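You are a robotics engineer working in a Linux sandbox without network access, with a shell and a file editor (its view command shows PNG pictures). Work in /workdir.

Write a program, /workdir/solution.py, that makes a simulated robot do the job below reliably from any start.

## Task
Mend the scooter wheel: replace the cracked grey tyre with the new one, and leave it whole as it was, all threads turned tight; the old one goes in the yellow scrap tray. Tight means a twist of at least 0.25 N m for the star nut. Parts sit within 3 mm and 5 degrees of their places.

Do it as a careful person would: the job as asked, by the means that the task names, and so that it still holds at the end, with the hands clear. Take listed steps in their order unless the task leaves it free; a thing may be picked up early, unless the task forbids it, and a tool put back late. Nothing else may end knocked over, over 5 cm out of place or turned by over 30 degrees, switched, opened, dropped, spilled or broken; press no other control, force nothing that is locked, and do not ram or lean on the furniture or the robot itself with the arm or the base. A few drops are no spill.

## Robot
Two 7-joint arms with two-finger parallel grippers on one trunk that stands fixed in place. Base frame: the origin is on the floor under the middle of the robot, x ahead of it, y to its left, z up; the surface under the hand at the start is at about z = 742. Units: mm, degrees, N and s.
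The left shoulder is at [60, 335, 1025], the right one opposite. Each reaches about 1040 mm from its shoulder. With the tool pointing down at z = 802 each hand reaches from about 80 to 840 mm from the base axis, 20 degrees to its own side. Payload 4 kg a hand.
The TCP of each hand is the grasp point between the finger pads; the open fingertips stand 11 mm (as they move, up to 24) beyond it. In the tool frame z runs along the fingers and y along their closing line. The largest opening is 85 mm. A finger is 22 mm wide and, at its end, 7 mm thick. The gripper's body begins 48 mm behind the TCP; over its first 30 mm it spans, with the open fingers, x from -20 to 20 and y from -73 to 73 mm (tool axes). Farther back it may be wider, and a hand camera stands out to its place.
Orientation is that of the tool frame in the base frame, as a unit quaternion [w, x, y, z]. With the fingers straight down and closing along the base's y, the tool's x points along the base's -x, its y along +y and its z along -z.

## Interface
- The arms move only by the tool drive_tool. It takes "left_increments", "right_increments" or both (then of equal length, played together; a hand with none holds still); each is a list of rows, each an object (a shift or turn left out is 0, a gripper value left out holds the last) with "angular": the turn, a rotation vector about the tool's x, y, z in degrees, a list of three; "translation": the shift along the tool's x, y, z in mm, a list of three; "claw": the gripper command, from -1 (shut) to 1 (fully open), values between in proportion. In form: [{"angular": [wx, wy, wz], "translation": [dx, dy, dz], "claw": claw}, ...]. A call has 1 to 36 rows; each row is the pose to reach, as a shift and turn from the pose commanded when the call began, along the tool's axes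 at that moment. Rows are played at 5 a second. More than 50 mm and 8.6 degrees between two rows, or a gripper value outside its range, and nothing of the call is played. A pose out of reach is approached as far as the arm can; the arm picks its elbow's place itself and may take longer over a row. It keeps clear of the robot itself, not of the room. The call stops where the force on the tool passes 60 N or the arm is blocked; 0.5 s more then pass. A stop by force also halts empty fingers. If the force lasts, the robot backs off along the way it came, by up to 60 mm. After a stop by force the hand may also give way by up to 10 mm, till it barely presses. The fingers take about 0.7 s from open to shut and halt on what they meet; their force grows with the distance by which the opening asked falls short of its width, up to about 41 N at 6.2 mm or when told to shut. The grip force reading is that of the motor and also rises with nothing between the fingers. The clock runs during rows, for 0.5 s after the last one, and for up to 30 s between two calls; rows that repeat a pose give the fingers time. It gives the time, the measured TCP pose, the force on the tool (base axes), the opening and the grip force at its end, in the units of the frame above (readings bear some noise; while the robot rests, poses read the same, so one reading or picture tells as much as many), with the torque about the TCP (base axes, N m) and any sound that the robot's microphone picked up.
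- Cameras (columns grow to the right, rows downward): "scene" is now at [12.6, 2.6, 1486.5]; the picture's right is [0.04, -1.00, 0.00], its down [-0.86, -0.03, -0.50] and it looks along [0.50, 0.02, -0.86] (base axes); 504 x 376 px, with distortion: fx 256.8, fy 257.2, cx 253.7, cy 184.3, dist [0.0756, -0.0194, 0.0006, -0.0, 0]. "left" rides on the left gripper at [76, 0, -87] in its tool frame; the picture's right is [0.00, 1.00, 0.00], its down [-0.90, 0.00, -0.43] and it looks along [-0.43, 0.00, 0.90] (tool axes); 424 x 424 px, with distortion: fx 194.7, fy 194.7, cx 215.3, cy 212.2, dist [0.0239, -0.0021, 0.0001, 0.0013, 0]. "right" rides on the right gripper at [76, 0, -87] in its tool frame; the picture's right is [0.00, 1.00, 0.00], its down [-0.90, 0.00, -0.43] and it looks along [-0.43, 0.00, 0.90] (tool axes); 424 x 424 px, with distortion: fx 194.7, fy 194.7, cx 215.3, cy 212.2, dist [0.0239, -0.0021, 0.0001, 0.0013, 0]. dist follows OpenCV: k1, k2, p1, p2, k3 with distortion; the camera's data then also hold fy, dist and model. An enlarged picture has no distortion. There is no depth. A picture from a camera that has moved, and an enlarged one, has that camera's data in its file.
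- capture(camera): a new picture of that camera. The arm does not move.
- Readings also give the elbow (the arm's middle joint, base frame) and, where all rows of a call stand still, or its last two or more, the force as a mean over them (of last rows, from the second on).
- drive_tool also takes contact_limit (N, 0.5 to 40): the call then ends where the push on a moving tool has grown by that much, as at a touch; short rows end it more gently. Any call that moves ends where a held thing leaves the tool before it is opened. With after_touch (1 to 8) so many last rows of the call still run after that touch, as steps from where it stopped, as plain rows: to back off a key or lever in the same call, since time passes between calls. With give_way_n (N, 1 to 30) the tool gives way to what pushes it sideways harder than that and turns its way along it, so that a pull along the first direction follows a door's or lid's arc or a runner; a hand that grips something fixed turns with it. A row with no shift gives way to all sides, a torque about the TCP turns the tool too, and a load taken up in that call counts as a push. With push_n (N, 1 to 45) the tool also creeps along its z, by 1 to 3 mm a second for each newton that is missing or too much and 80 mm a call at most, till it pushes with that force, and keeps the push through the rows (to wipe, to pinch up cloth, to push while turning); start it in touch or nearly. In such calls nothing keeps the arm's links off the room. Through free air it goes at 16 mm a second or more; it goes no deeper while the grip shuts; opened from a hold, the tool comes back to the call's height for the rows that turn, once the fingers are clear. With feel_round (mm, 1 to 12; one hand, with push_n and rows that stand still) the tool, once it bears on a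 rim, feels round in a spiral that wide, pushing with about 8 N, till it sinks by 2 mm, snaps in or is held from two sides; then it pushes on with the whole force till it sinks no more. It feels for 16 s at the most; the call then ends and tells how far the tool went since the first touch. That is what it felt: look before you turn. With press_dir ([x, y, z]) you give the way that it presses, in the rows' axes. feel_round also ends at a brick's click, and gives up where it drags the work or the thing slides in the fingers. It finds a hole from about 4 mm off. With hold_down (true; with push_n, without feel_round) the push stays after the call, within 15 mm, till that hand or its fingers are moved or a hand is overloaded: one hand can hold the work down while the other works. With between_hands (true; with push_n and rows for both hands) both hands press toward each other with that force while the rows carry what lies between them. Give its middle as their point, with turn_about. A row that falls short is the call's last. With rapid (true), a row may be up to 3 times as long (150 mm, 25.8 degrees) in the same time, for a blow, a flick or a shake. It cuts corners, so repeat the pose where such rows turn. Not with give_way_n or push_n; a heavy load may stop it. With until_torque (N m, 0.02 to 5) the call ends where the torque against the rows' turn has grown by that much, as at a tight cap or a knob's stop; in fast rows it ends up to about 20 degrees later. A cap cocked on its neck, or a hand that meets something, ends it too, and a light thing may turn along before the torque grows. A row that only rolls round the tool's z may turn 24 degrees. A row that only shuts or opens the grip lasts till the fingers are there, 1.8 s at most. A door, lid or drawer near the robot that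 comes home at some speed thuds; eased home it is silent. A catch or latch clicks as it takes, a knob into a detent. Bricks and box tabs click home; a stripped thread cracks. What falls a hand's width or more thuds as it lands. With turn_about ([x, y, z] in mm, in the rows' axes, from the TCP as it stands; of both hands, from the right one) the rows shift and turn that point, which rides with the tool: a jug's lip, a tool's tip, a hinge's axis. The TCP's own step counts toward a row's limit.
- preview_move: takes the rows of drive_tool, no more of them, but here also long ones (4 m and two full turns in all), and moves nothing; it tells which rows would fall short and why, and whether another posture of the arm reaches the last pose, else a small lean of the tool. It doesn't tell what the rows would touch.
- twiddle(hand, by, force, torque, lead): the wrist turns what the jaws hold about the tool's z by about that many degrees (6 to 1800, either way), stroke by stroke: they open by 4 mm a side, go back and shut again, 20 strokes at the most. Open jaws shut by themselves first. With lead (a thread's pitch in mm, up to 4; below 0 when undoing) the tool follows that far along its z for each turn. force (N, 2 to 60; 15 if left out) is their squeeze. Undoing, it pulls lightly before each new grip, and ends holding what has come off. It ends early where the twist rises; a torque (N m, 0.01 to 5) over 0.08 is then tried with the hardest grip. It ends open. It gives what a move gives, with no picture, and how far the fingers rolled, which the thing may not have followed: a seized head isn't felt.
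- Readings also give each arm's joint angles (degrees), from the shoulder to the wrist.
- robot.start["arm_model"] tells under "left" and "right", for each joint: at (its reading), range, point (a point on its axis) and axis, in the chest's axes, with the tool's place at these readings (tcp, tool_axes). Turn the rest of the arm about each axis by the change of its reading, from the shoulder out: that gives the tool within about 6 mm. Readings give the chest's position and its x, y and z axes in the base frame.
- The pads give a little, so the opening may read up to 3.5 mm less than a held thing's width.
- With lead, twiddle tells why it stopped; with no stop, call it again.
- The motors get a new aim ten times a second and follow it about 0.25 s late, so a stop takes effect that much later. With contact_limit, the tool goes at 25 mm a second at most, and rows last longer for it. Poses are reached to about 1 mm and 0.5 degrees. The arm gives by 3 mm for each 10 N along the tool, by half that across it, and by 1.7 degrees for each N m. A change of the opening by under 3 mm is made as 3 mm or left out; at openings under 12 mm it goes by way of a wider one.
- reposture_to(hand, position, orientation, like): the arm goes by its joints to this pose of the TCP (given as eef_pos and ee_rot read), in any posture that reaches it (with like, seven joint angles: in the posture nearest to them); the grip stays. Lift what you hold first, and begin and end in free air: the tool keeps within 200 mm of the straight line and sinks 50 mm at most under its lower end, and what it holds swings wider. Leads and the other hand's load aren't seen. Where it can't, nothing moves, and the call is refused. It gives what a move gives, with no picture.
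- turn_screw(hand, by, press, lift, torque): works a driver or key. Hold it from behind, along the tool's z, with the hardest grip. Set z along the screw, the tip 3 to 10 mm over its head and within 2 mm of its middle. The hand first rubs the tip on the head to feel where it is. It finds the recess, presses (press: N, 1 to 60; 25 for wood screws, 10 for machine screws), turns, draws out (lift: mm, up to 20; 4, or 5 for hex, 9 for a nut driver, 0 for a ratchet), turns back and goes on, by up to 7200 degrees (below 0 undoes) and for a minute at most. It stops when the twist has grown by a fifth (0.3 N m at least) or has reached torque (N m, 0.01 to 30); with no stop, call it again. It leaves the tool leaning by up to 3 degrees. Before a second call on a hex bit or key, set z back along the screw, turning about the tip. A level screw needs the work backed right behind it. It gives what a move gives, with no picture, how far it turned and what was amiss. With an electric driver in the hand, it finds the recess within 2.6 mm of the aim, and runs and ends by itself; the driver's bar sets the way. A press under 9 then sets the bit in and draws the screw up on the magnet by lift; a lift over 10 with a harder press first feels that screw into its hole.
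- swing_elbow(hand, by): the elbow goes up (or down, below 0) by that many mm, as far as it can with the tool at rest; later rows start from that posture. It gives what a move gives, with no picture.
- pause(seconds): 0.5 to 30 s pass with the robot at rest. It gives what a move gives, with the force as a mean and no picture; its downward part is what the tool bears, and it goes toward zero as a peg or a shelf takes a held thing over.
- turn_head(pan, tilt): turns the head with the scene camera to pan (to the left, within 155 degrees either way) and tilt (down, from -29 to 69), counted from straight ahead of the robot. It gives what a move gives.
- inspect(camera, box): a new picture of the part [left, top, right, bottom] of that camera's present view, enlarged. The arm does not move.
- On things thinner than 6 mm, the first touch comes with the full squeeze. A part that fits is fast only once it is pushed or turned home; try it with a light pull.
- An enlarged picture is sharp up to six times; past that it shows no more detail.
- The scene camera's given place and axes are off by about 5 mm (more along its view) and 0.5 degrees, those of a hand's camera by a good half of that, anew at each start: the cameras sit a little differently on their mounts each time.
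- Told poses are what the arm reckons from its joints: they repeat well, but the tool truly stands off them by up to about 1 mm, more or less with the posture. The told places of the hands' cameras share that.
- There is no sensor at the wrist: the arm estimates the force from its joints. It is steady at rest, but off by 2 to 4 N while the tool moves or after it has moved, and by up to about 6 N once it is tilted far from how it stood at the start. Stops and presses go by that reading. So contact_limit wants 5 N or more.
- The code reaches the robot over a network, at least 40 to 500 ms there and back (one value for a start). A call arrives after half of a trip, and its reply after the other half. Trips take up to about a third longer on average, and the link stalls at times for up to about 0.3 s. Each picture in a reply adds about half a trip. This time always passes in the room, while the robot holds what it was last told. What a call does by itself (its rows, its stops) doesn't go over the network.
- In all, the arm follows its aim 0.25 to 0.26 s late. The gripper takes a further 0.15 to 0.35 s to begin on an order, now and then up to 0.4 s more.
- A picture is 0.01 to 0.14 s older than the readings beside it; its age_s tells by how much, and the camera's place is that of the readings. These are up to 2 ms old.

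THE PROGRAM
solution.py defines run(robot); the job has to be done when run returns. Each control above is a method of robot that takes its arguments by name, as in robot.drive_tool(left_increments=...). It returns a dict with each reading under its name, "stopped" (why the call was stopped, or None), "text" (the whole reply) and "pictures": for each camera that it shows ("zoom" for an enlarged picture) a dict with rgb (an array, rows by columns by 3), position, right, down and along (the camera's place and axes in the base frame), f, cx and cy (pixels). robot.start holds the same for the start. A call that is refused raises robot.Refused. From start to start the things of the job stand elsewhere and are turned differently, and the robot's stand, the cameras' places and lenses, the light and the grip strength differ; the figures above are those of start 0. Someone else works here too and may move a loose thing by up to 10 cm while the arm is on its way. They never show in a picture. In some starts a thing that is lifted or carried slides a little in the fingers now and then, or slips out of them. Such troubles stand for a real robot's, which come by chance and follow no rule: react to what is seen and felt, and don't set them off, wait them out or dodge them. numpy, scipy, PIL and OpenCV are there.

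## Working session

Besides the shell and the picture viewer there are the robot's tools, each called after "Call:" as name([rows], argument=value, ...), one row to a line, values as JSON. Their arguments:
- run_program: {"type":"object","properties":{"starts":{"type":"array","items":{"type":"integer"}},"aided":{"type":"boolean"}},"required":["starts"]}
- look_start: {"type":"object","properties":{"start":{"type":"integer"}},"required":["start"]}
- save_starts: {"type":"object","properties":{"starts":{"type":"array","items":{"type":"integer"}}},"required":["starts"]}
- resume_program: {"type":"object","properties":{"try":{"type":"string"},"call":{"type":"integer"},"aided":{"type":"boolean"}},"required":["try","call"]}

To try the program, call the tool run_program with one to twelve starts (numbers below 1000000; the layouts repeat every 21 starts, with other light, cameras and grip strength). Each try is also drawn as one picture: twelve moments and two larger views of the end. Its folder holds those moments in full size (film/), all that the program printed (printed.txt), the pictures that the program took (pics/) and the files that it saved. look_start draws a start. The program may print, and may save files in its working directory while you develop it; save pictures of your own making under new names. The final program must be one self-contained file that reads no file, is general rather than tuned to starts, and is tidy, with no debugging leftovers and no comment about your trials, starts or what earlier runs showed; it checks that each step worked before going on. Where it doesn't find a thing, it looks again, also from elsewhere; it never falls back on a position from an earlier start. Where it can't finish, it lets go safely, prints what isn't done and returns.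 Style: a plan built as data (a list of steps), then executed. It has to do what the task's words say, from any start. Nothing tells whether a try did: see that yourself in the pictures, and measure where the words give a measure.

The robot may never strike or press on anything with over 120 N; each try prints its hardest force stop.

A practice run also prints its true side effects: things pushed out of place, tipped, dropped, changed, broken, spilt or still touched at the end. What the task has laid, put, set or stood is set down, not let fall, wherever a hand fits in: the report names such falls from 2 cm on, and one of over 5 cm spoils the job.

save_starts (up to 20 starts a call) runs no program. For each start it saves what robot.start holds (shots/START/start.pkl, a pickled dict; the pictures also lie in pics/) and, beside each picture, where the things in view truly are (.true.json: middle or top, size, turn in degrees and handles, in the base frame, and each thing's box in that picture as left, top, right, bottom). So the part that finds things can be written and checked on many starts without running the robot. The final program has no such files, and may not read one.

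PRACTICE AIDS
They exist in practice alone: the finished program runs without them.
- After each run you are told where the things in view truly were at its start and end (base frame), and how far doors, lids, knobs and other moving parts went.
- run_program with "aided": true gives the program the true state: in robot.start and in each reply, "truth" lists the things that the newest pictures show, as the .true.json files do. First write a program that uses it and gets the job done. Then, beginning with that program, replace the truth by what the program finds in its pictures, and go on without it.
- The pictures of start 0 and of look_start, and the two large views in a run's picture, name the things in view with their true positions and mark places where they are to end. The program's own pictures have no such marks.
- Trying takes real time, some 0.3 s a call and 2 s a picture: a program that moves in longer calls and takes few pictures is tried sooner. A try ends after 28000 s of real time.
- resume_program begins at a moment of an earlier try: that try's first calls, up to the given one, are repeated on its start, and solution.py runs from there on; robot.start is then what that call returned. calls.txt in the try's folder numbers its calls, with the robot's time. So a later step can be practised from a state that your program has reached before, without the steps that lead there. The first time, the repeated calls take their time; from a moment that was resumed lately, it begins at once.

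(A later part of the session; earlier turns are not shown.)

View /tmp/t.png

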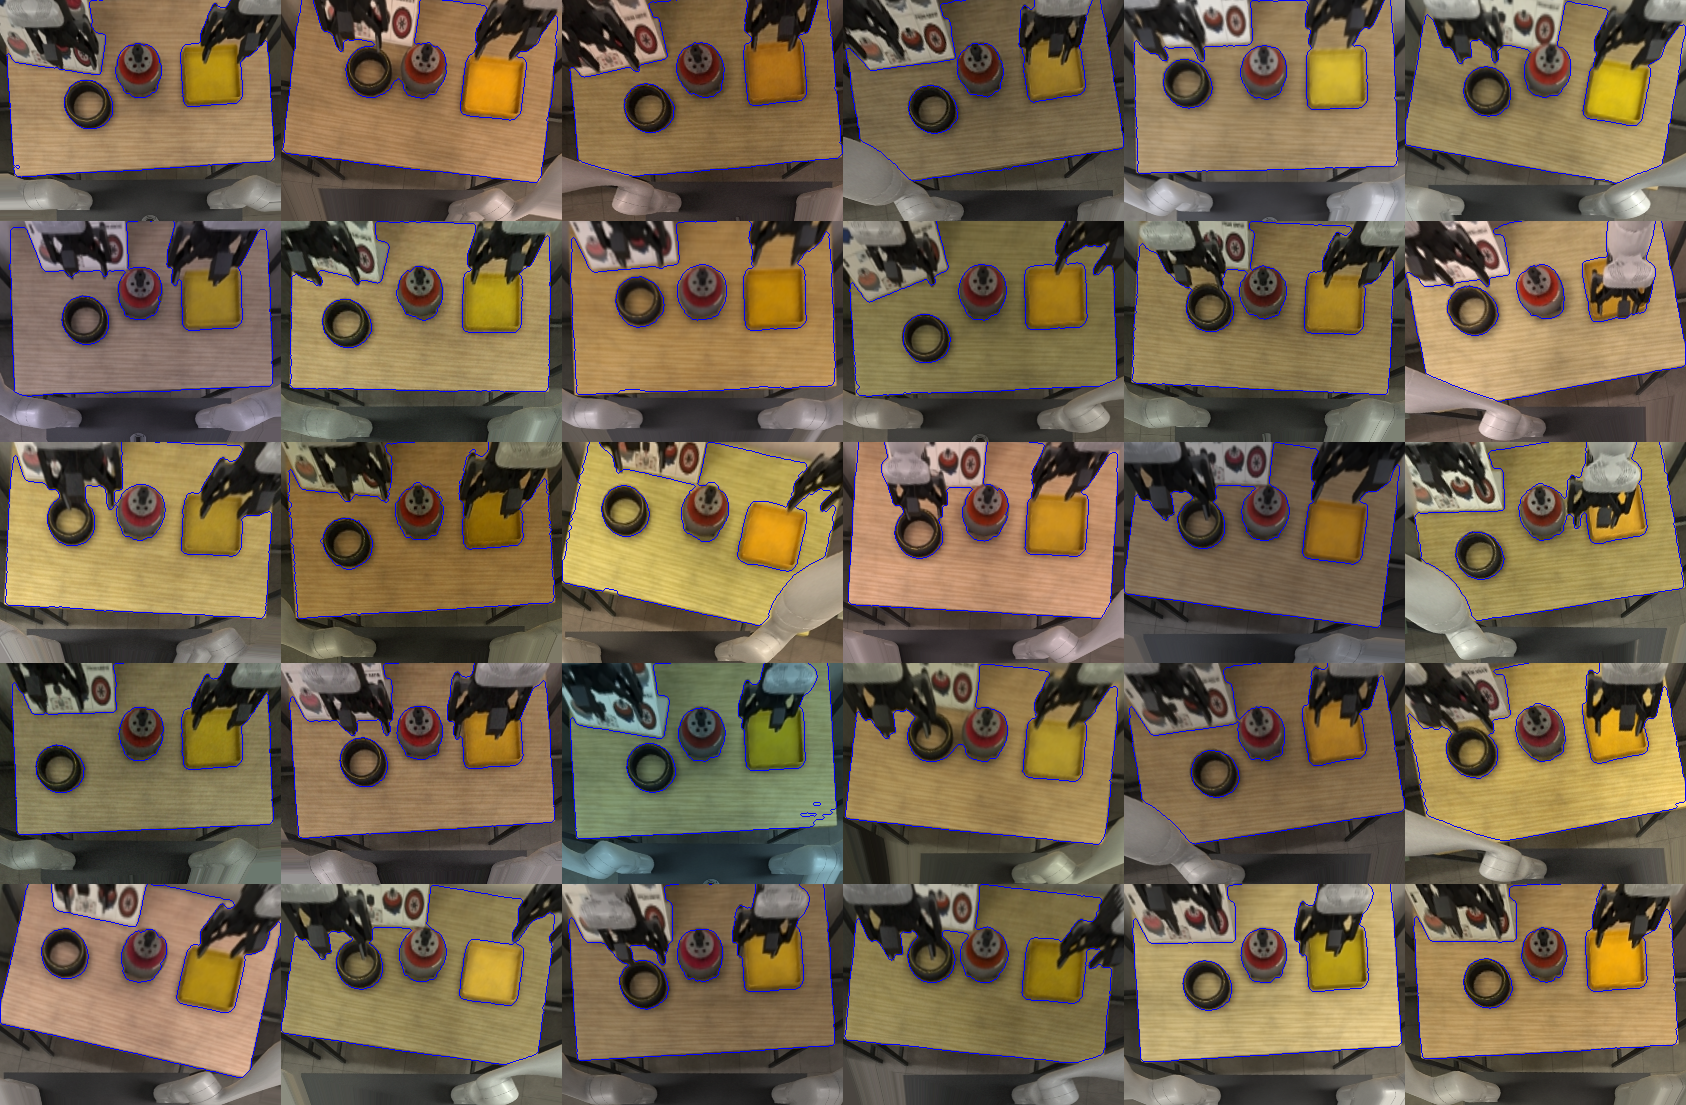

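Call:
run_program(starts=[0], aided=true)

```text
start 0: the program crashed; ended at 25 s after 8 calls; force stops 0; side effects: none; picture: runs/011_start0/film.png
truly, at the start (base frame, mm): new tyre middle [521.0, 294.0, 764.0], turned -161.0 degrees; outer rim half middle [660.0, 45.0, 820.0], turned -87.0 degrees; brake disc middle [660.0, 45.0, 850.0], turned -87.0 degrees; star nut middle [660.0, 45.0, 870.0], turned -87.0 degrees; cracked grey tyre middle [660.0, 45.0, 797.0], turned -87.0 degrees; yellow scrap tray top [669.0, -305.0, 746.0], turned 93.0 degrees; yellow scrap tray middle [669.0, -305.0, 757.0], turned -87.0 degrees
truly, at the end (base frame, mm): new tyre middle [521.0, 294.0, 764.0], turned -161.0 degrees; outer rim half middle [660.0, 45.0, 820.0], turned -87.0 degrees; brake disc middle [660.0, 45.0, 850.0], turned -87.0 degrees; star nut middle [660.0, 45.0, 870.0], turned -87.0 degrees; cracked grey tyre middle [660.0, 45.0, 797.0], turned -87.0 degrees; yellow scrap tray top [669.0, -305.0, 746.0], turned 93.0 degrees; yellow scrap tray middle [669.0, -305.0, 757.0], turned -87.0 degrees; leaflet middle [814.0, 437.0, 875.0], turned -99.0 degrees
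Traceback (most recent call last):
  File "solution.py", line 1281, in run
    try: _run(robot)
         ~~~~^^^^^^^
  File "solution.py", line 1207, in run
    step.action(job, *step.arguments)
    ~~~~~~~~~~~^^^^^^^^^^^^^^^^^^^^^^
  File "solution.py", line 940, in measure_wheel
    self.locate(arm, DISC)
    ~~~~~~~~~~~^^^^^^^^^^^
  File "solution.py", line 873, in locate
    if self.scan(camera, part, self.poses[part].p, 200):
       ~~~~~~~~~^^^^^^^^^^^^^^^^^^^^^^^^^^^^^^^^^^^^^^^
  File "solution.py", line 847, in scan
    heights = [near[2]] + [self.table] * (abs(near[2] - self.table) > 10)
                          ~~~~~~~~~~~~~^~~~~~~~~~~~~~~~~~~~~~~~~~~~~~~~~~
TypeError: can't multiply sequence by non-int of type 'numpy.bool'
```

```bash
cd /workdir/dev && wc -l *.py && cat p1_core.py p2_parts.py
```

```text
   10 build.py
   14 ed.py
   43 fitgeo.py
   36 fitgeo2.py
   21 geo.py
   71 harness.py
  107 lib0.py
   17 off.py
   94 p1_core.py
  116 p2_parts.py
  272 p3_vision.py
  203 p4_robot.py
  529 p5_job.py
   19 t1.py
   29 t2.py
   16 t3.py
    8 tile.py
 1605 total
"""Change the tyre of a scooter wheel that is stacked on an upright axle.

Units are mm, degrees and N, in the robot's base frame. A part's own frame has its origin in
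the middle of its underside and z along its bore.
"""
from collections import namedtuple
from dataclasses import dataclass, field

import cv2
import numpy as np
from scipy import ndimage
from scipy.spatial.transform import Rotation

UP = np.array([0.0, 0.0, 1.0])
norm = np.linalg.norm


class Trouble(Exception):
    """A step did not come out as it should."""


# ---------------------------------------------------------------- geometry

def turn(vector):
    return Rotation.from_rotvec(vector, degrees=True).as_matrix()


def turn_vector(matrix):
    return Rotation.from_matrix(matrix).as_rotvec(degrees=True)


def heading(angle):
    a = np.radians(angle)
    return np.stack([np.cos(a), np.sin(a), np.zeros_like(a)], -1)


def bearing(vector):
    return float(np.degrees(np.arctan2(vector[1], vector[0])))


def wrap(angle, period=360.0):
    return (angle + period / 2) % period - period / 2


def at_height(point, z):
    return np.array([point[0], point[1], z], float)


def apart(a, b):
    """Level distance between points."""
    return norm(np.asarray(a)[..., :2] - np.asarray(b)[..., :2], axis=-1)


class Pose:
    def __init__(self, p, R=None):
        self.p = np.array(p, float)
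        self.R = np.eye(3) if R is None else R

    def __matmul__(self, other):
        return Pose(self.p + self.R @ other.p, self.R @ other.R)

    def __call__(self, points):
        return np.asarray(points, float) @ self.R.T + self.p

    def inverse(self):
        return Pose(-self.R.T @ self.p, self.R.T)

    def shifted(self, by):
        return Pose(self.p + by, self.R)

    def at_height(self, z):
        return Pose(at_height(self.p, z), self.R)

    def nudged(self, by):
        """Shifted by by[:3] and turned by by[3:6], both in the outer axes."""
        return Pose(self.p + by[:3], turn(by[3:6]) @ self.R)

    @property
    def yaw(self):
        return bearing(self.R[:, 0])

    @property
    def tilt(self):
        return float(np.degrees(np.arccos(np.clip(self.R[2, 2], -1, 1))))


def level(p, yaw=0.0):
    return Pose(p, turn(yaw * UP))


def fingers_down(p, yaw):
    """A tool pose that points down, with its camera standing out toward yaw."""
    return Pose(p, turn(yaw * UP) @ np.diag([1.0, -1.0, -1.0]))


# ---------------------------------------------------------------- the parts

# Points on a part's edges. Bulge holds the half axes of a rounded profile, whose outline depends
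# on the viewpoint; line marks a thin bright stripe instead of a step.
Edges = namedtuple("Edges", "points normals bulge line")


def curve(points, normals, bulge=(0.0, 0.0), line=False):
    n = len(points)
    return Edges(points, np.broadcast_to(normals, (n, 3)), np.tile(bulge, (n, 1)), np.full(n, line))


def joined(*curves):
    return Edges(*(np.concatenate(column) for column in zip(*curves)))


def ring(radius, z, count, centre=0.0, **kind):
    out = heading(np.arange(count) * 360 / count)
    return curve(centre + radius * out + z * UP, out, **kind)


def straight(angle, start, end, side, z, count):
    along, across = heading(angle), heading(angle + 90)
    return curve(np.linspace(start, end, count)[:, None] * along + side * across + z * UP, across)


def star(z):
    def outline(angle):
        radius = np.interp(abs(wrap(angle, 60)), [0, 10, 20, 30], [23.0, 21.8, 19.5, 18.3])
        return radius[:, None] * heading(angle)

    angles = np.arange(2.5, 360, 5)
    out = np.cross(outline(angles + 0.5) - outline(angles - 0.5), UP)
    return curve(outline(angles) + z * UP, out / norm(out, axis=1)[:, None])


def redness(rgb, ground):
    r, g, b = np.moveaxis(rgb, -1, 0)
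    return np.clip(((r - g - np.maximum(g - b, 0)) / (r + 10) - 0.15) / 0.2, 0, 1)


def yellowness(rgb, ground):
    def strength(colour):
        return 1 - (colour[..., 2] + 8) / (colour[..., :2].min(-1) + 8)

    return np.clip((strength(rgb) - np.clip(strength(ground) + 0.08, 0.35, 0.55)) / 0.12, 0, 1)


def darkness(rgb, ground):
    return np.clip((0.7 - rgb[..., :2].sum(-1) / ground[:2].sum()) / 0.25, 0, 1)


def greyness(rgb, ground):
    def warmth(colour):
        return np.log((colour[..., :2].mean(-1) + 5) / (colour[..., 2] + 5))

    return np.clip((warmth(ground) - warmth(rgb)) / 0.15, 0, 1)


@dataclass(eq=False)
class Part:
    name: str
    radius: float
    height: float
    edges: Edges
    body: list                 # solid rings that hide edges: (inner, outer, low, high)
    circles: list              # (radius, z) of the circles that it is searched by
    colour: tuple              # (test, inner, outer, z) of a ring that has its typical colour
    symmetry: float = 0.0      # the turn after which it looks the same; 0 if it is round
    seat: float = 0.0          # its underside above the table, when it is on the axle
    grip_width: float = 0.0
    grip_height: float = 0.0   # the TCP above its underside
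    grip_radius: float = 0.0   # 0 for a grip across the hub, else the middle of the wall
    back: Edges = None         # its edges when it lies upside down


NUT = Part(
    "star nut", 23, 24, joined(star(24), ring(6.2, 24, 32)),
    [(6.2, 18.3, 8, 24), (6.2, 12, 0, 8)], [(6.2, 24)], (darkness, 8, 18, 20),
    symmetry=60, seat=116, grip_width=43, grip_height=26.5)
DISC = Part(
    "brake disc", 60, 16,
    joined(ring(60, 2, 90), ring(16.9, 15, 32), ring(6.45, 16, 16),
           *(ring(8.8, 2, 16, 34 * heading(a)) for a in range(0, 360, 60))),
    [(6.5, 60, 0, 2), (6.5, 17, 2, 15)], [(60, 2), (16.9, 15)], (darkness, 8, 16, 16),
    symmetry=60, seat=100, grip_width=34, grip_height=27.5)
RIM = Part(
    "outer rim half", 88, 45,
    joined(ring(87.9, 24.8, 140), ring(6.4, 45, 24), ring(19.3, 44.8, 24),
           *(straight(a, 30, 68, side, 25.3, 6) for a in range(0, 360, 60) for side in (-3.6, 3.6))),
    [(6.5, 75, 0, 22), (6.5, 88, 22, 25), (6.5, 20, 25, 44)], [(88, 25), (6.4, 45)],
    (redness, 64, 85, 25), symmetry=60, seat=55, grip_width=40, grip_height=54)
TYRE_BORE = joined(ring(77.4, 41.8, 90), ring(77.5, 2.3, 60))
TYRE_BODY = [(77.6, 99, 2.3, 41.8)]
OLD_TYRE = Part(
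    "cracked grey tyre", 105.5, 44, joined(TYRE_BORE, ring(100.7, 22, 120, bulge=(4.8, 16.4))),
    TYRE_BODY, [(77.4, 41.8), (104, 32)], (greyness, 81, 98, 44),
    seat=33.3, grip_width=27, grip_height=49, grip_radius=90.3)
NEW_TYRE = Part(
    "new tyre", 108, 44, joined(TYRE_BORE, ring(92.5, 44.1, 200, line=True)),
    TYRE_BODY, [(77.4, 41.8), (92.5, 44.1)], (darkness, 80, 102, 28),
    seat=33.3, grip_width=29, grip_height=48.5, grip_radius=91.6)
INNER_RIM = Part(
    "inner rim half", 88, 25, joined(ring(88, 3, 120), ring(74, 25, 80), ring(19.8, 24.5, 24)),
    [(6.5, 88, 0, 3), (6.5, 75, 3, 22)], [(88, 3), (74, 25)], (greyness, 25, 70, 25), seat=30.3)
TRAY = Part(
    "yellow scrap tray", 184, 30,
    joined(*(straight(a, -112, 112, 130, 30, 30) for a in range(0, 360, 90))),
    [], [], (yellowness, 0, 130, 20), symmetry=90)

AXLE_TOP = 128.0     # above the table
TRAY_FLOOR = 4.0
DISC_PLATE = 2.0
PITCH = 1.75
```

```bash
cd /workdir/dev && cat p3_vision.py
```

```text
# ---------------------------------------------------------------- seeing

def finger_length(width):
    """How far the fingertips stand beyond the TCP."""
    return float(np.interp(width, [0, 28, 44, 55, 65, 85], [24.4, 24.2, 22.4, 20.3, 18.1, 11.5]))


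def gripper_blocks(width):
    """Corners of convex blocks, in the tool frame, that enclose the fingers and their links."""
    gap, tip = width / 2 - 0.5, finger_length(width)
    for side in (-1, 1):
        pad = [(12.5, gap, tip + 1), (12.5, gap + 9, tip + 1), (12.5, gap, tip - 39),
               (12.5, gap + 13, tip - 39)]
        link = [(15, gap + 4, tip - 36), (15, gap + 27, tip - 40), (21, gap + 3, tip - 50),
                (21, 8, -75), (15, 73, -75)]
        for block in (pad, link):
            yield np.array([(s * x, side * y, z) for x, y, z in block for s in (-1, 1)])
    yield np.array([(x, y, z) for x in (-21, 21) for y in (-35, 35) for z in (-52, -85)])


class View:
    """A picture with its camera, whose told pose is corrected by the mount error."""

    def __init__(self, picture, mount, ground, tool=None, width=85.0):
        self.rgb = np.asarray(picture["rgb"], np.float32)
        self.soft = cv2.GaussianBlur(16 * np.sqrt(self.rgb + 10), (0, 0), 1.0)
        self.grain = np.median(norm(np.gradient(self.soft, axis=1), axis=2))
        axes = np.column_stack([picture[key] for key in ("right", "down", "along")])
        self.told = Pose(picture["position"], Rotation.from_matrix(axes).as_matrix())
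        self.focal = np.array([picture["f"], picture.get("fy", picture["f"])])
        self.centre = np.array([picture["cx"], picture["cy"]])
        self.lens = picture.get("dist", np.zeros(5))
        self.size = np.array(self.rgb.shape[1::-1])
        self.ground, self.tool, self.width = ground, tool, width
        self.set_mount(mount)

    def mounted(self, mount):
        return self.told @ Pose(mount[:3], turn(mount[3:]))

    def set_mount(self, mount):
        self.camera = self.mounted(mount)
        self.clear = np.ones(self.rgb.shape[:2], np.uint8)
        if self.tool is not None:
            for block in gripper_blocks(self.width):
                self.hide(self.tool(block))

    def hide(self, corners):
        hull = cv2.convexHull(np.clip(self.project(corners), -2e4, 2e4).astype(np.int32))
        cv2.fillConvexPoly(self.clear, hull, 0)

    def hide_part(self, part, pose):
        for inner, outer, low, high in part.body:
            outer = part.radius if outer > 0.75 * part.radius else outer
            for a in range(0, 360, 20):
                self.hide(pose([r * heading(b) + z * UP for r in (inner - 1, outer + 2)
                                for b in (a, a + 20) for z in (low, high)]))

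    def project(self, points, camera=None):
        camera = camera or self.camera
        local = (points - camera.p) @ camera.R
        depth = np.maximum(local[..., 2], 1.0)
        x, y = local[..., 0] / depth, local[..., 1] / depth
        k1, k2, p1, p2, k3 = self.lens
        r2 = np.minimum(x * x + y * y, 3.0)
        gain = 1 + r2 * (k1 + r2 * (k2 + r2 * k3)) + np.clip(2 * (p1 * y + p2 * x), -0.02, 0.02)
        return np.stack([x * gain + p2 * r2, y * gain + p1 * r2], -1) * self.focal + self.centre

    def shows(self, pixels):
        inside = ((pixels > 2) & (pixels < self.size - 3)).all(-1)
        index = np.clip(pixels, 0, self.size - 1).astype(int)
        return inside & (self.clear[index[..., 1], index[..., 0]] > 0)

    def from_above(self, grid, z):
        """The picture's colours on a level plane, and where they are valid."""
        pixels = self.project(grid + z * UP)
        middle = len(grid) // 2
        shrink = norm(pixels[middle, middle] - pixels[middle + 1, middle + 1]) / 1.4
        smooth = cv2.GaussianBlur(self.rgb, (0, 0), float(np.clip(0.4 * shrink, 0.3, 4)))
        return sample(smooth, pixels), self.shows(pixels)


def sample(image, pixels):
    pixels = np.clip(pixels, -2e4, 2e4).astype(np.float32)
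    return cv2.remap(image, pixels[..., 0], pixels[..., 1], cv2.INTER_LINEAR,
                     borderMode=cv2.BORDER_REPLICATE)


def level_grid(centre, half, cell):
    steps = np.arange(-round(half / cell), round(half / cell) + 1) * cell
    x, y = np.meshgrid(centre[0] + steps, centre[1] + steps)
    return np.stack([x, y, np.zeros_like(x)], -1)


def visible_edges(part, eye):
    """The edges of a part that it does not hide itself, from an eye in its own frame."""
    edges = part.back if part.back and eye[2] < 0 else part.edges
    sight = eye - edges.points
    facing = np.stack([abs(sight[:, 2]), -(sight * edges.normals).sum(1) * np.sign(sight[:, 2])], 1)
    swell = edges.bulge ** 2 * facing / (norm(edges.bulge * facing, axis=1)[:, None] + 1e-9)
    points = edges.points + swell[:, :1] * edges.normals + swell[:, 1:] * UP
    sight = eye - points
    sight /= norm(sight, axis=1)[:, None]
    rays = points[:, None] + sight[:, None] * np.arange(1.5, 70, 1.0)[:, None]
    r, z = norm(rays[..., :2], axis=-1), rays[..., 2]
    seen = np.ones(len(points), bool)
    for inner, outer, low, high in part.body:
        seen &= ~((r > inner) & (r < outer) & (z > low) & (z < high)).any(1)
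    return Edges(points[seen], edges.normals[seen], edges.bulge[seen], edges.line[seen])


Matches = namedtuple("Matches", "points pixels across scale found line")


def match_edges(view, part, pose, reach):
    """Search the picture up to reach mm to either side of each edge of the model."""
    edges = visible_edges(part, pose.inverse()(view.camera.p))
    world = pose(edges.points)
    pixels = view.project(world)
    shown = view.shows(pixels)
    if shown.sum() < 12:
        return None
    points, normals, line = edges.points[shown], edges.normals[shown], edges.line[shown]
    pixels = pixels[shown]
    along = view.project(pose(points + 0.1 * np.cross(UP, normals))) - pixels
    along /= norm(along, axis=1)[:, None] + 1e-12
    across = along[:, ::-1] * [1, -1]
    scale = view.focal[0] / np.maximum((world[shown] - view.camera.p) @ view.camera.R[:, 2], 30)
    span = np.maximum(reach * scale, 2.0)
    limit = np.ceil(span.max() + 3 + 2 * scale.max() * line.any())
    offsets = np.arange(-limit, limit + 0.1, 0.5)
    spots = pixels[:, None] + across[:, None] * offsets[:, None]
    profile = sum(sample(view.soft, spots + s * along[:, None]) for s in (-2, 0, 2)) / 3
    strength = 2 * norm(ndimage.gaussian_filter1d(profile, 1.2, 1, order=1, mode="nearest"), axis=2)
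    if line.any():
        flank = int(max(4, 5 * np.median(scale[line])))
        light = ndimage.gaussian_filter1d(profile[line][..., :2].sum(2), flank / 3.5, 1, mode="nearest")
        padded = np.pad(light, ((0, 0), (flank, flank)), mode="edge")
        strength[line] = 0.3 * (light - np.maximum(padded[:, :-2 * flank], padded[:, 2 * flank:]))
    peak = (strength >= np.roll(strength, 1, 1)) & (strength > np.roll(strength, -1, 1))
    peak &= (strength > max(2.0, 2.2 * view.grain)) & (abs(offsets) <= span[:, None])
    merit = peak * np.sqrt(np.clip(strength, 0, 25)) * np.exp(-0.7 * (offsets / span[:, None]) ** 2)
    rows, best = np.arange(len(points)), np.clip(merit.argmax(1), 1, len(offsets) - 2)
    before, top, after = (strength[rows, best + k] for k in (-1, 0, 1))
    fine = np.clip((after - before) / (4 * top - 2 * before - 2 * after + 1e-9), -0.5, 0.5)
    pixels = pixels + across * (offsets[best] + 0.5 * fine)[:, None]
    return Matches(points, pixels, across, scale, merit.max(1) > 0, line)


def misfit(view, matches, pose, camera=None):
    """How far each edge that was found lies from the model, in pixels."""
    return ((view.project(pose(matches.points), camera) - matches.pixels) * matches.across).sum(1)


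def agreement(view, part, pose, within=0.6):
    """The share of the part's edges in view that the picture bears out."""
    matches = match_edges(view, part, pose, 1.5 * within)
    if matches is None:
        return 0.0
    good = matches.found & (abs(misfit(view, matches, pose)) < np.maximum(within * matches.scale, 1))
    return good.sum() / max(len(good), 0.25 * len(part.edges.points))


# How far a fit may stray from its first guess: x, y, z and the turns about them.
RESTING = np.array([30, 30, 0.5, 0.1, 0.1, 20])
LEVEL = np.array([30, 30, 15, 0.1, 0.1, 20])
FREE = np.array([30, 30, 15, 12, 12, 20])
MOUNT_SPREAD = np.array([3, 3, 5, 0.3, 0.3, 0.3])


def fit(views, part, guess, spread, reaches=(5, 4, 3, 2, 1.2, 0.8), mount=None):
    """Fit the part's pose to its edges; given a camera's mount error, refine that as well."""
    spread = np.array(spread, float)
    spread[5] = spread[5] if part.symmetry else 0.1
    x = np.zeros(6)
    if mount is not None:
        x, spread = np.r_[x, mount], np.r_[spread, MOUNT_SPREAD]
    for reach in reaches:
        pairs = [(view, match_edges(view, part, guess.nudged(x), reach)) for view in views]
        pairs = [(view, matches) for view, matches in pairs if matches is not None]
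        if not pairs:
            break

        def errors(trial):
            pose = guess.nudged(trial)
            return np.concatenate([
                (misfit(view, m, pose, None if mount is None else view.mounted(trial[6:]))
                 / np.maximum(0.3 * reach * m.scale, 0.5))[m.found] for view, m in pairs])

        for _ in range(3):
            error = errors(x)
            slope = np.column_stack([(errors(x + d) - error) / 0.01 for d in 0.01 * np.eye(len(x))])
            weighted = slope.T * 0.3 / (1 + error ** 2)
            x = x - np.linalg.solve(weighted @ slope + np.diag(spread ** -2),
                                    weighted @ error + x / spread ** 2)
        if mount is not None:
            for view in views:
                view.set_mount(x[6:])
    return guess.nudged(x) if mount is None else (guess.nudged(x), x[6:])


def likely_places(view, part, near, within, count=3):
    """Places where the part's colour and circles show, if it lies level at near's height."""
    cell = max(part.radius / 45, 1.0, within / 220)
    grid = level_grid(near, within + 1.3 * part.radius, cell)
    stencil = level_grid(np.zeros(2), 1.5 * part.radius, cell)
    r, angle = norm(stencil, axis=2), np.arctan2(stencil[..., 1], stencil[..., 0])

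    def mean_over(values, weights, pattern=1.0):
        kernel = (weights * pattern / weights.sum()).astype(np.float32)
        return cv2.filter2D(values.astype(np.float32), -1, kernel, borderType=cv2.BORDER_CONSTANT)

    test, inner, outer, z = part.colour
    rgb, valid = view.from_above(grid, near[2] + z)
    if valid.sum() < 50:
        return []
    coloured = test(rgb, view.ground) * valid

    def share(zone):
        return mean_over(coloured, zone) / np.maximum(mean_over(valid, zone), 0.35)

    colour = share((r >= inner) & (r <= outer)) - 0.6 * share((r > 1.25 * outer + 5) & (r < 1.25 * outer + 20))
    roundness = np.zeros(grid.shape[:2])
    for radius, z in part.circles:
        rgb, valid = view.from_above(grid, near[2] + z)
        soft = cv2.GaussianBlur(16 * np.sqrt(rgb + 10), (0, 0), 0.8)
        dy, dx = np.gradient(soft, axis=(0, 1))
        xx, yy, xy = (dx * dx).sum(2), (dy * dy).sum(2), (dx * dy).sum(2)
        gain = valid / (xx + yy + 16)
        band = np.exp(-0.5 * ((r - radius) / cell) ** 2)
        roundness += (mean_over((xx - yy) * gain, band, np.cos(2 * angle))
                      + mean_over(2 * xy * gain, band, np.sin(2 * angle))) / len(part.circles)
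    score = (np.maximum(colour, 0) + 0.1) * (np.maximum(roundness, 0) + 0.2) * (apart(grid, near) <= within)
    places = []
    for _ in range(count):
        best = np.unravel_index(score.argmax(), score.shape)
        if colour[best] > 0.15:
            places.append(at_height(grid[best], near[2]))
        score[apart(grid, grid[best]) < 0.5 * part.radius] = 0
    return places


def find(view, part, near, within, spread=LEVEL):
    """The part's pose within that distance of near, and its agreement with the picture."""
    best, best_share = None, 0.0
    reaches = (14, 9, 5, 2.5) if part.radius > 100 else (7, 4, 2)
    for place in likely_places(view, part, near, within):
        if part.symmetry:
            trials = [level(place, yaw) for yaw in np.arange(0, part.symmetry, 10)]
        else:
            trials = [level(place + 7 * heading(angle)) for angle in range(0, 360, 90)] + [level(place)]
        trials = [fit([view], part, trial, np.minimum(spread, LEVEL), reaches) for trial in trials]
        pose = max(trials, key=lambda trial: agreement(view, part, trial, 1.0))
        pose = fit([view], part, pose, spread, (3, 2, 1.2, 0.8))
        share = agreement(view, part, pose)
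        if share > best_share:
            best, best_share = pose, share
        if share > 0.75:
            break
    return best, best_share


def bare_table(view, grid, z):
    """Which cells of the grid show the bare table top."""
    rgb, valid = view.from_above(grid, z)
    ratio = np.log((cv2.GaussianBlur(rgb, (0, 0), 1.2) + 5) / (view.ground + 5))
    light = ratio.mean(-1)
    tint = norm(ratio - light[..., None], axis=-1)
    bare = ndimage.binary_opening(valid & (tint < 0.1) & (light > -0.5) & (light < 0.35), iterations=2)
    labels, count = ndimage.label(bare)
    return labels == 1 + np.argmax(np.bincount(labels.ravel())[1:]) if count else bare
```

```bash
cd /workdir/dev && cat p4_robot.py
```

```text
# ---------------------------------------------------------------- the robot

class Link:
    """The robot with its latest readings."""

    def __init__(self, robot):
        self.robot, self.readings = robot, robot.start

    def call(self, control, **arguments):
        try:
            reply = getattr(self.robot, control)(**arguments)
        except self.robot.Refused as why:
            raise Trouble(f"{control} was refused: {why}") from why
        if "left_eef_pos" in reply:
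            self.readings = reply
        return reply


class Kinematics:
    def __init__(self, start, side):
        model = start["arm_model"][side]
        chest = Pose(start["chest position"], np.array(start["chest axes"]).T)
        self.zero = np.array(model["at"])
        self.limits = np.array(model["range"]) + [4, -4]
        self.points = chest(model["point"])
        self.axes = np.array([chest.R @ axis / norm(axis) for axis in model["axis"]])
        self.tool = chest @ Pose(model["tcp"], turn(turn_vector(np.array(model["tool_axes"]).T)))
        self.shoulder = self.points[0]

    def forward(self, joints):
        link, points, axes = Pose(np.zeros(3)), [], []
        for point, axis, R in zip(self.points, self.axes, turn(self.axes * (joints - self.zero)[:, None])):
            points.append(link(point))
            axes.append(link.R @ axis)
            link = link @ Pose(point - R @ point, R)
        return link @ self.tool, np.array(points), np.array(axes)

    def posture(self, pose):
        """Joint angles that reach the pose with the elbow up, or None."""
        joints = np.array([bearing(pose.p - self.shoulder) * self.axes[0, 2], 40, 0, 80, 0, 60, 0])
        tool, _, axes = self.forward(joints)
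        joints[6] = wrap(pose.yaw - tool.yaw) * axes[6, 2]
        moving = [0, 1, 3, 4, 5, 6]
        for _ in range(25):
            joints = np.clip(joints, *self.limits.T)
            tool, points, axes = self.forward(joints)
            error = np.r_[pose.p - tool.p, 300 * np.radians(turn_vector(pose.R @ tool.R.T))]
            if norm(error) < 0.3:
                return joints
            slope = np.vstack([np.cross(axes, tool.p - points).T, 300 * axes.T])[:, moving]
            step = np.degrees(np.linalg.solve(slope.T @ slope + 25 * np.eye(6), slope.T @ error))
            joints[moving] += step * min(1, 20 / abs(step).max())
        return None


def claw(width):
    return float(np.clip(width / 42.5 - 1, -1, 1))


class Arm:
    def __init__(self, link, side):
        self.link, self.side = link, side
        self.model = Kinematics(link.readings, side)
        self.part = None       # what it holds
        self.hold = None       # that part's pose in the tool frame

    def reading(self, name):
        return np.array(self.link.readings[f"{self.side}_{name}"], float)

    @property
    def pose(self):
        w, x, y, z = self.reading("ee_rot")
        return Pose(self.reading("eef_pos"), Rotation.from_quat([x, y, z, w]).as_matrix())

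    @property
    def width(self):
        return float(self.reading("width"))

    def azimuth(self, point):
        return bearing(point - self.model.shoulder)

    def stretch(self, point):
        return apart(point, self.model.shoulder)

    def wrist(self, pose):
        """About the last joint's angle at a pose that points down."""
        return wrap(self.azimuth(pose.p) - pose.yaw)

    def reaches(self, pose):
        return self.model.posture(pose) is not None

    def leaned(self, pose, pivot):
        """The pose, leaning about the pivot toward the shoulder as far as reach demands."""
        axis = heading(self.azimuth(pose.p) - 90)
        for angle in np.r_[0:5:0.5, 5:21:2]:
            R = turn(angle * axis)
            trial = Pose(pivot + R @ (pose.p - pivot), R @ pose.R)
            if self.reaches(trial):
                return trial
        raise Trouble(f"the {self.side} hand cannot reach {pose.p.round()}")

    def play(self, rows, **options):
        return self.link.call("drive_tool", **{f"{self.side}_increments": rows}, **options)

    def drive(self, goal, step=40.0, rest=0, **options):
        """Go straight to the goal, rolling the way that the wrist allows; tell why it stopped."""
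        start, joint = self.pose, self.reading("joint angles")[6]
        roll = (self.azimuth(goal.p) - self.azimuth(start.p)
                + joint + wrap(self.wrist(start) - joint) - self.wrist(goal))
        lean = turn_vector(goal.R @ start.R.T @ turn(-roll * UP))
        count = int(np.ceil(max(norm(goal.p - start.p) / step, (abs(roll) + norm(lean)) / 7.5, 1)))
        way = [Pose(start.p + t * (goal.p - start.p), turn(t * lean) @ turn(t * roll * UP) @ start.R)
               for t in np.r_[1:count + 1, [count] * rest] / count]
        batch = 36 if abs(roll) < 160 else 22
        for first in range(0, len(way), batch):
            back = self.pose.inverse()
            rows = [{"translation": back(pose.p).tolist(), "angular": turn_vector(back.R @ pose.R).tolist()}
                    for pose in way[first:first + batch]]
            stopped = self.play(rows, **options)["stopped"]
            if stopped:
                return stopped
        return None

    def move(self, goal, step=40.0, within=4.0, **options):
        """Go to the goal through free air and correct what is left over."""
        for _ in range(4):
            stopped = self.drive(goal, step, rest=int(within < 1), **options)
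            if stopped:
                raise Trouble(stopped)
            here = self.pose
            if norm(goal.p - here.p) < within and norm(turn_vector(goal.R @ here.R.T)) < within:
                return
        if norm(goal.p - here.p) > 5:
            raise Trouble(f"the {self.side} hand fell short of {goal.p.round()}")

    def sink(self, goal, step=1.5, force=8.0):
        """Move slowly toward the goal until the tool bears on something; tell whether it did."""
        stopped = self.drive(goal, step, contact_limit=force)
        if stopped and "left the tool" in stopped:
            raise Trouble(stopped)
        return bool(stopped)

    def swing_to(self, goal):
        """Go by the joints to the goal, into the posture with the elbow up."""
        joints = self.model.posture(goal)
        if joints is None:
            raise Trouble(f"the {self.side} hand cannot reach {goal.p.round()}")
        x, y, z, w = Rotation.from_matrix(goal.R).as_quat().tolist()
        self.link.call("reposture_to", hand=self.side, position=goal.p.tolist(),
                       orientation=[w, x, y, z], like=joints.tolist())

    def fingers(self, width):
        for _ in range(3):
            self.play([{"claw": claw(width)}])
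            if self.width > width - 4:
                return

    def twiddle(self, by, **options):
        return self.link.call("twiddle", hand=self.side, by=float(by),
                              lead=float(np.sign(by) * PITCH), **options)


class Camera:
    def __init__(self, link, name, arm=None):
        self.link, self.name, self.arm = link, name, arm
        self.mount = np.zeros(6)     # its error: shift and turn in its own axes
        self.calibrated = False
        self.table_points = None     # places where the bare table shows its colour
        self.ground = None
        self.frame = View(link.readings["pictures"][name], self.mount, None)
        if arm:
            self.on_tool = arm.pose.inverse() @ self.frame.told

    def view(self, picture):
        view = View(picture, self.mount, self.ground)
        if self.arm:
            view.tool, view.width = view.told @ self.on_tool.inverse(), self.arm.width
            view.set_mount(self.mount)
        return view

    def whole(self):
        self.frame = self.view(self.link.call("capture", camera=self.name)["pictures"][self.name])
        return self.frame

    def learn_ground(self, view, around):
        """Note the colour that the table has in this camera, around a point on it."""
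        pixels = view.project(level_grid(around, 260, 10) + around[2] * UP)
        self.ground = view.ground = np.median(sample(view.rgb, pixels)[view.shows(pixels)], axis=0)

    def close_up(self, part, pose, margin):
        """An enlarged picture of the part, with so much room around it."""
        camera = self.frame.mounted(self.mount)
        if self.arm:
            camera = self.arm.pose @ self.on_tool @ self.frame.told.inverse() @ camera
        outline = [ring(part.radius + margin, z, 24).points for z in (0, part.height)]
        size = self.frame.size
        pixels = np.clip(self.frame.project(pose(np.vstack(outline)), camera), 0, size)
        half = size * max((np.ptp(pixels, axis=0) / size).max(), 0.2) / 2
        middle = np.clip((pixels.min(0) + pixels.max(0)) / 2, half, size - half)
        box = [int(round(value)) for value in np.r_[middle - half, middle + half]]
        return self.view(self.link.call("inspect", camera=self.name, box=box)["pictures"]["zoom"])
```

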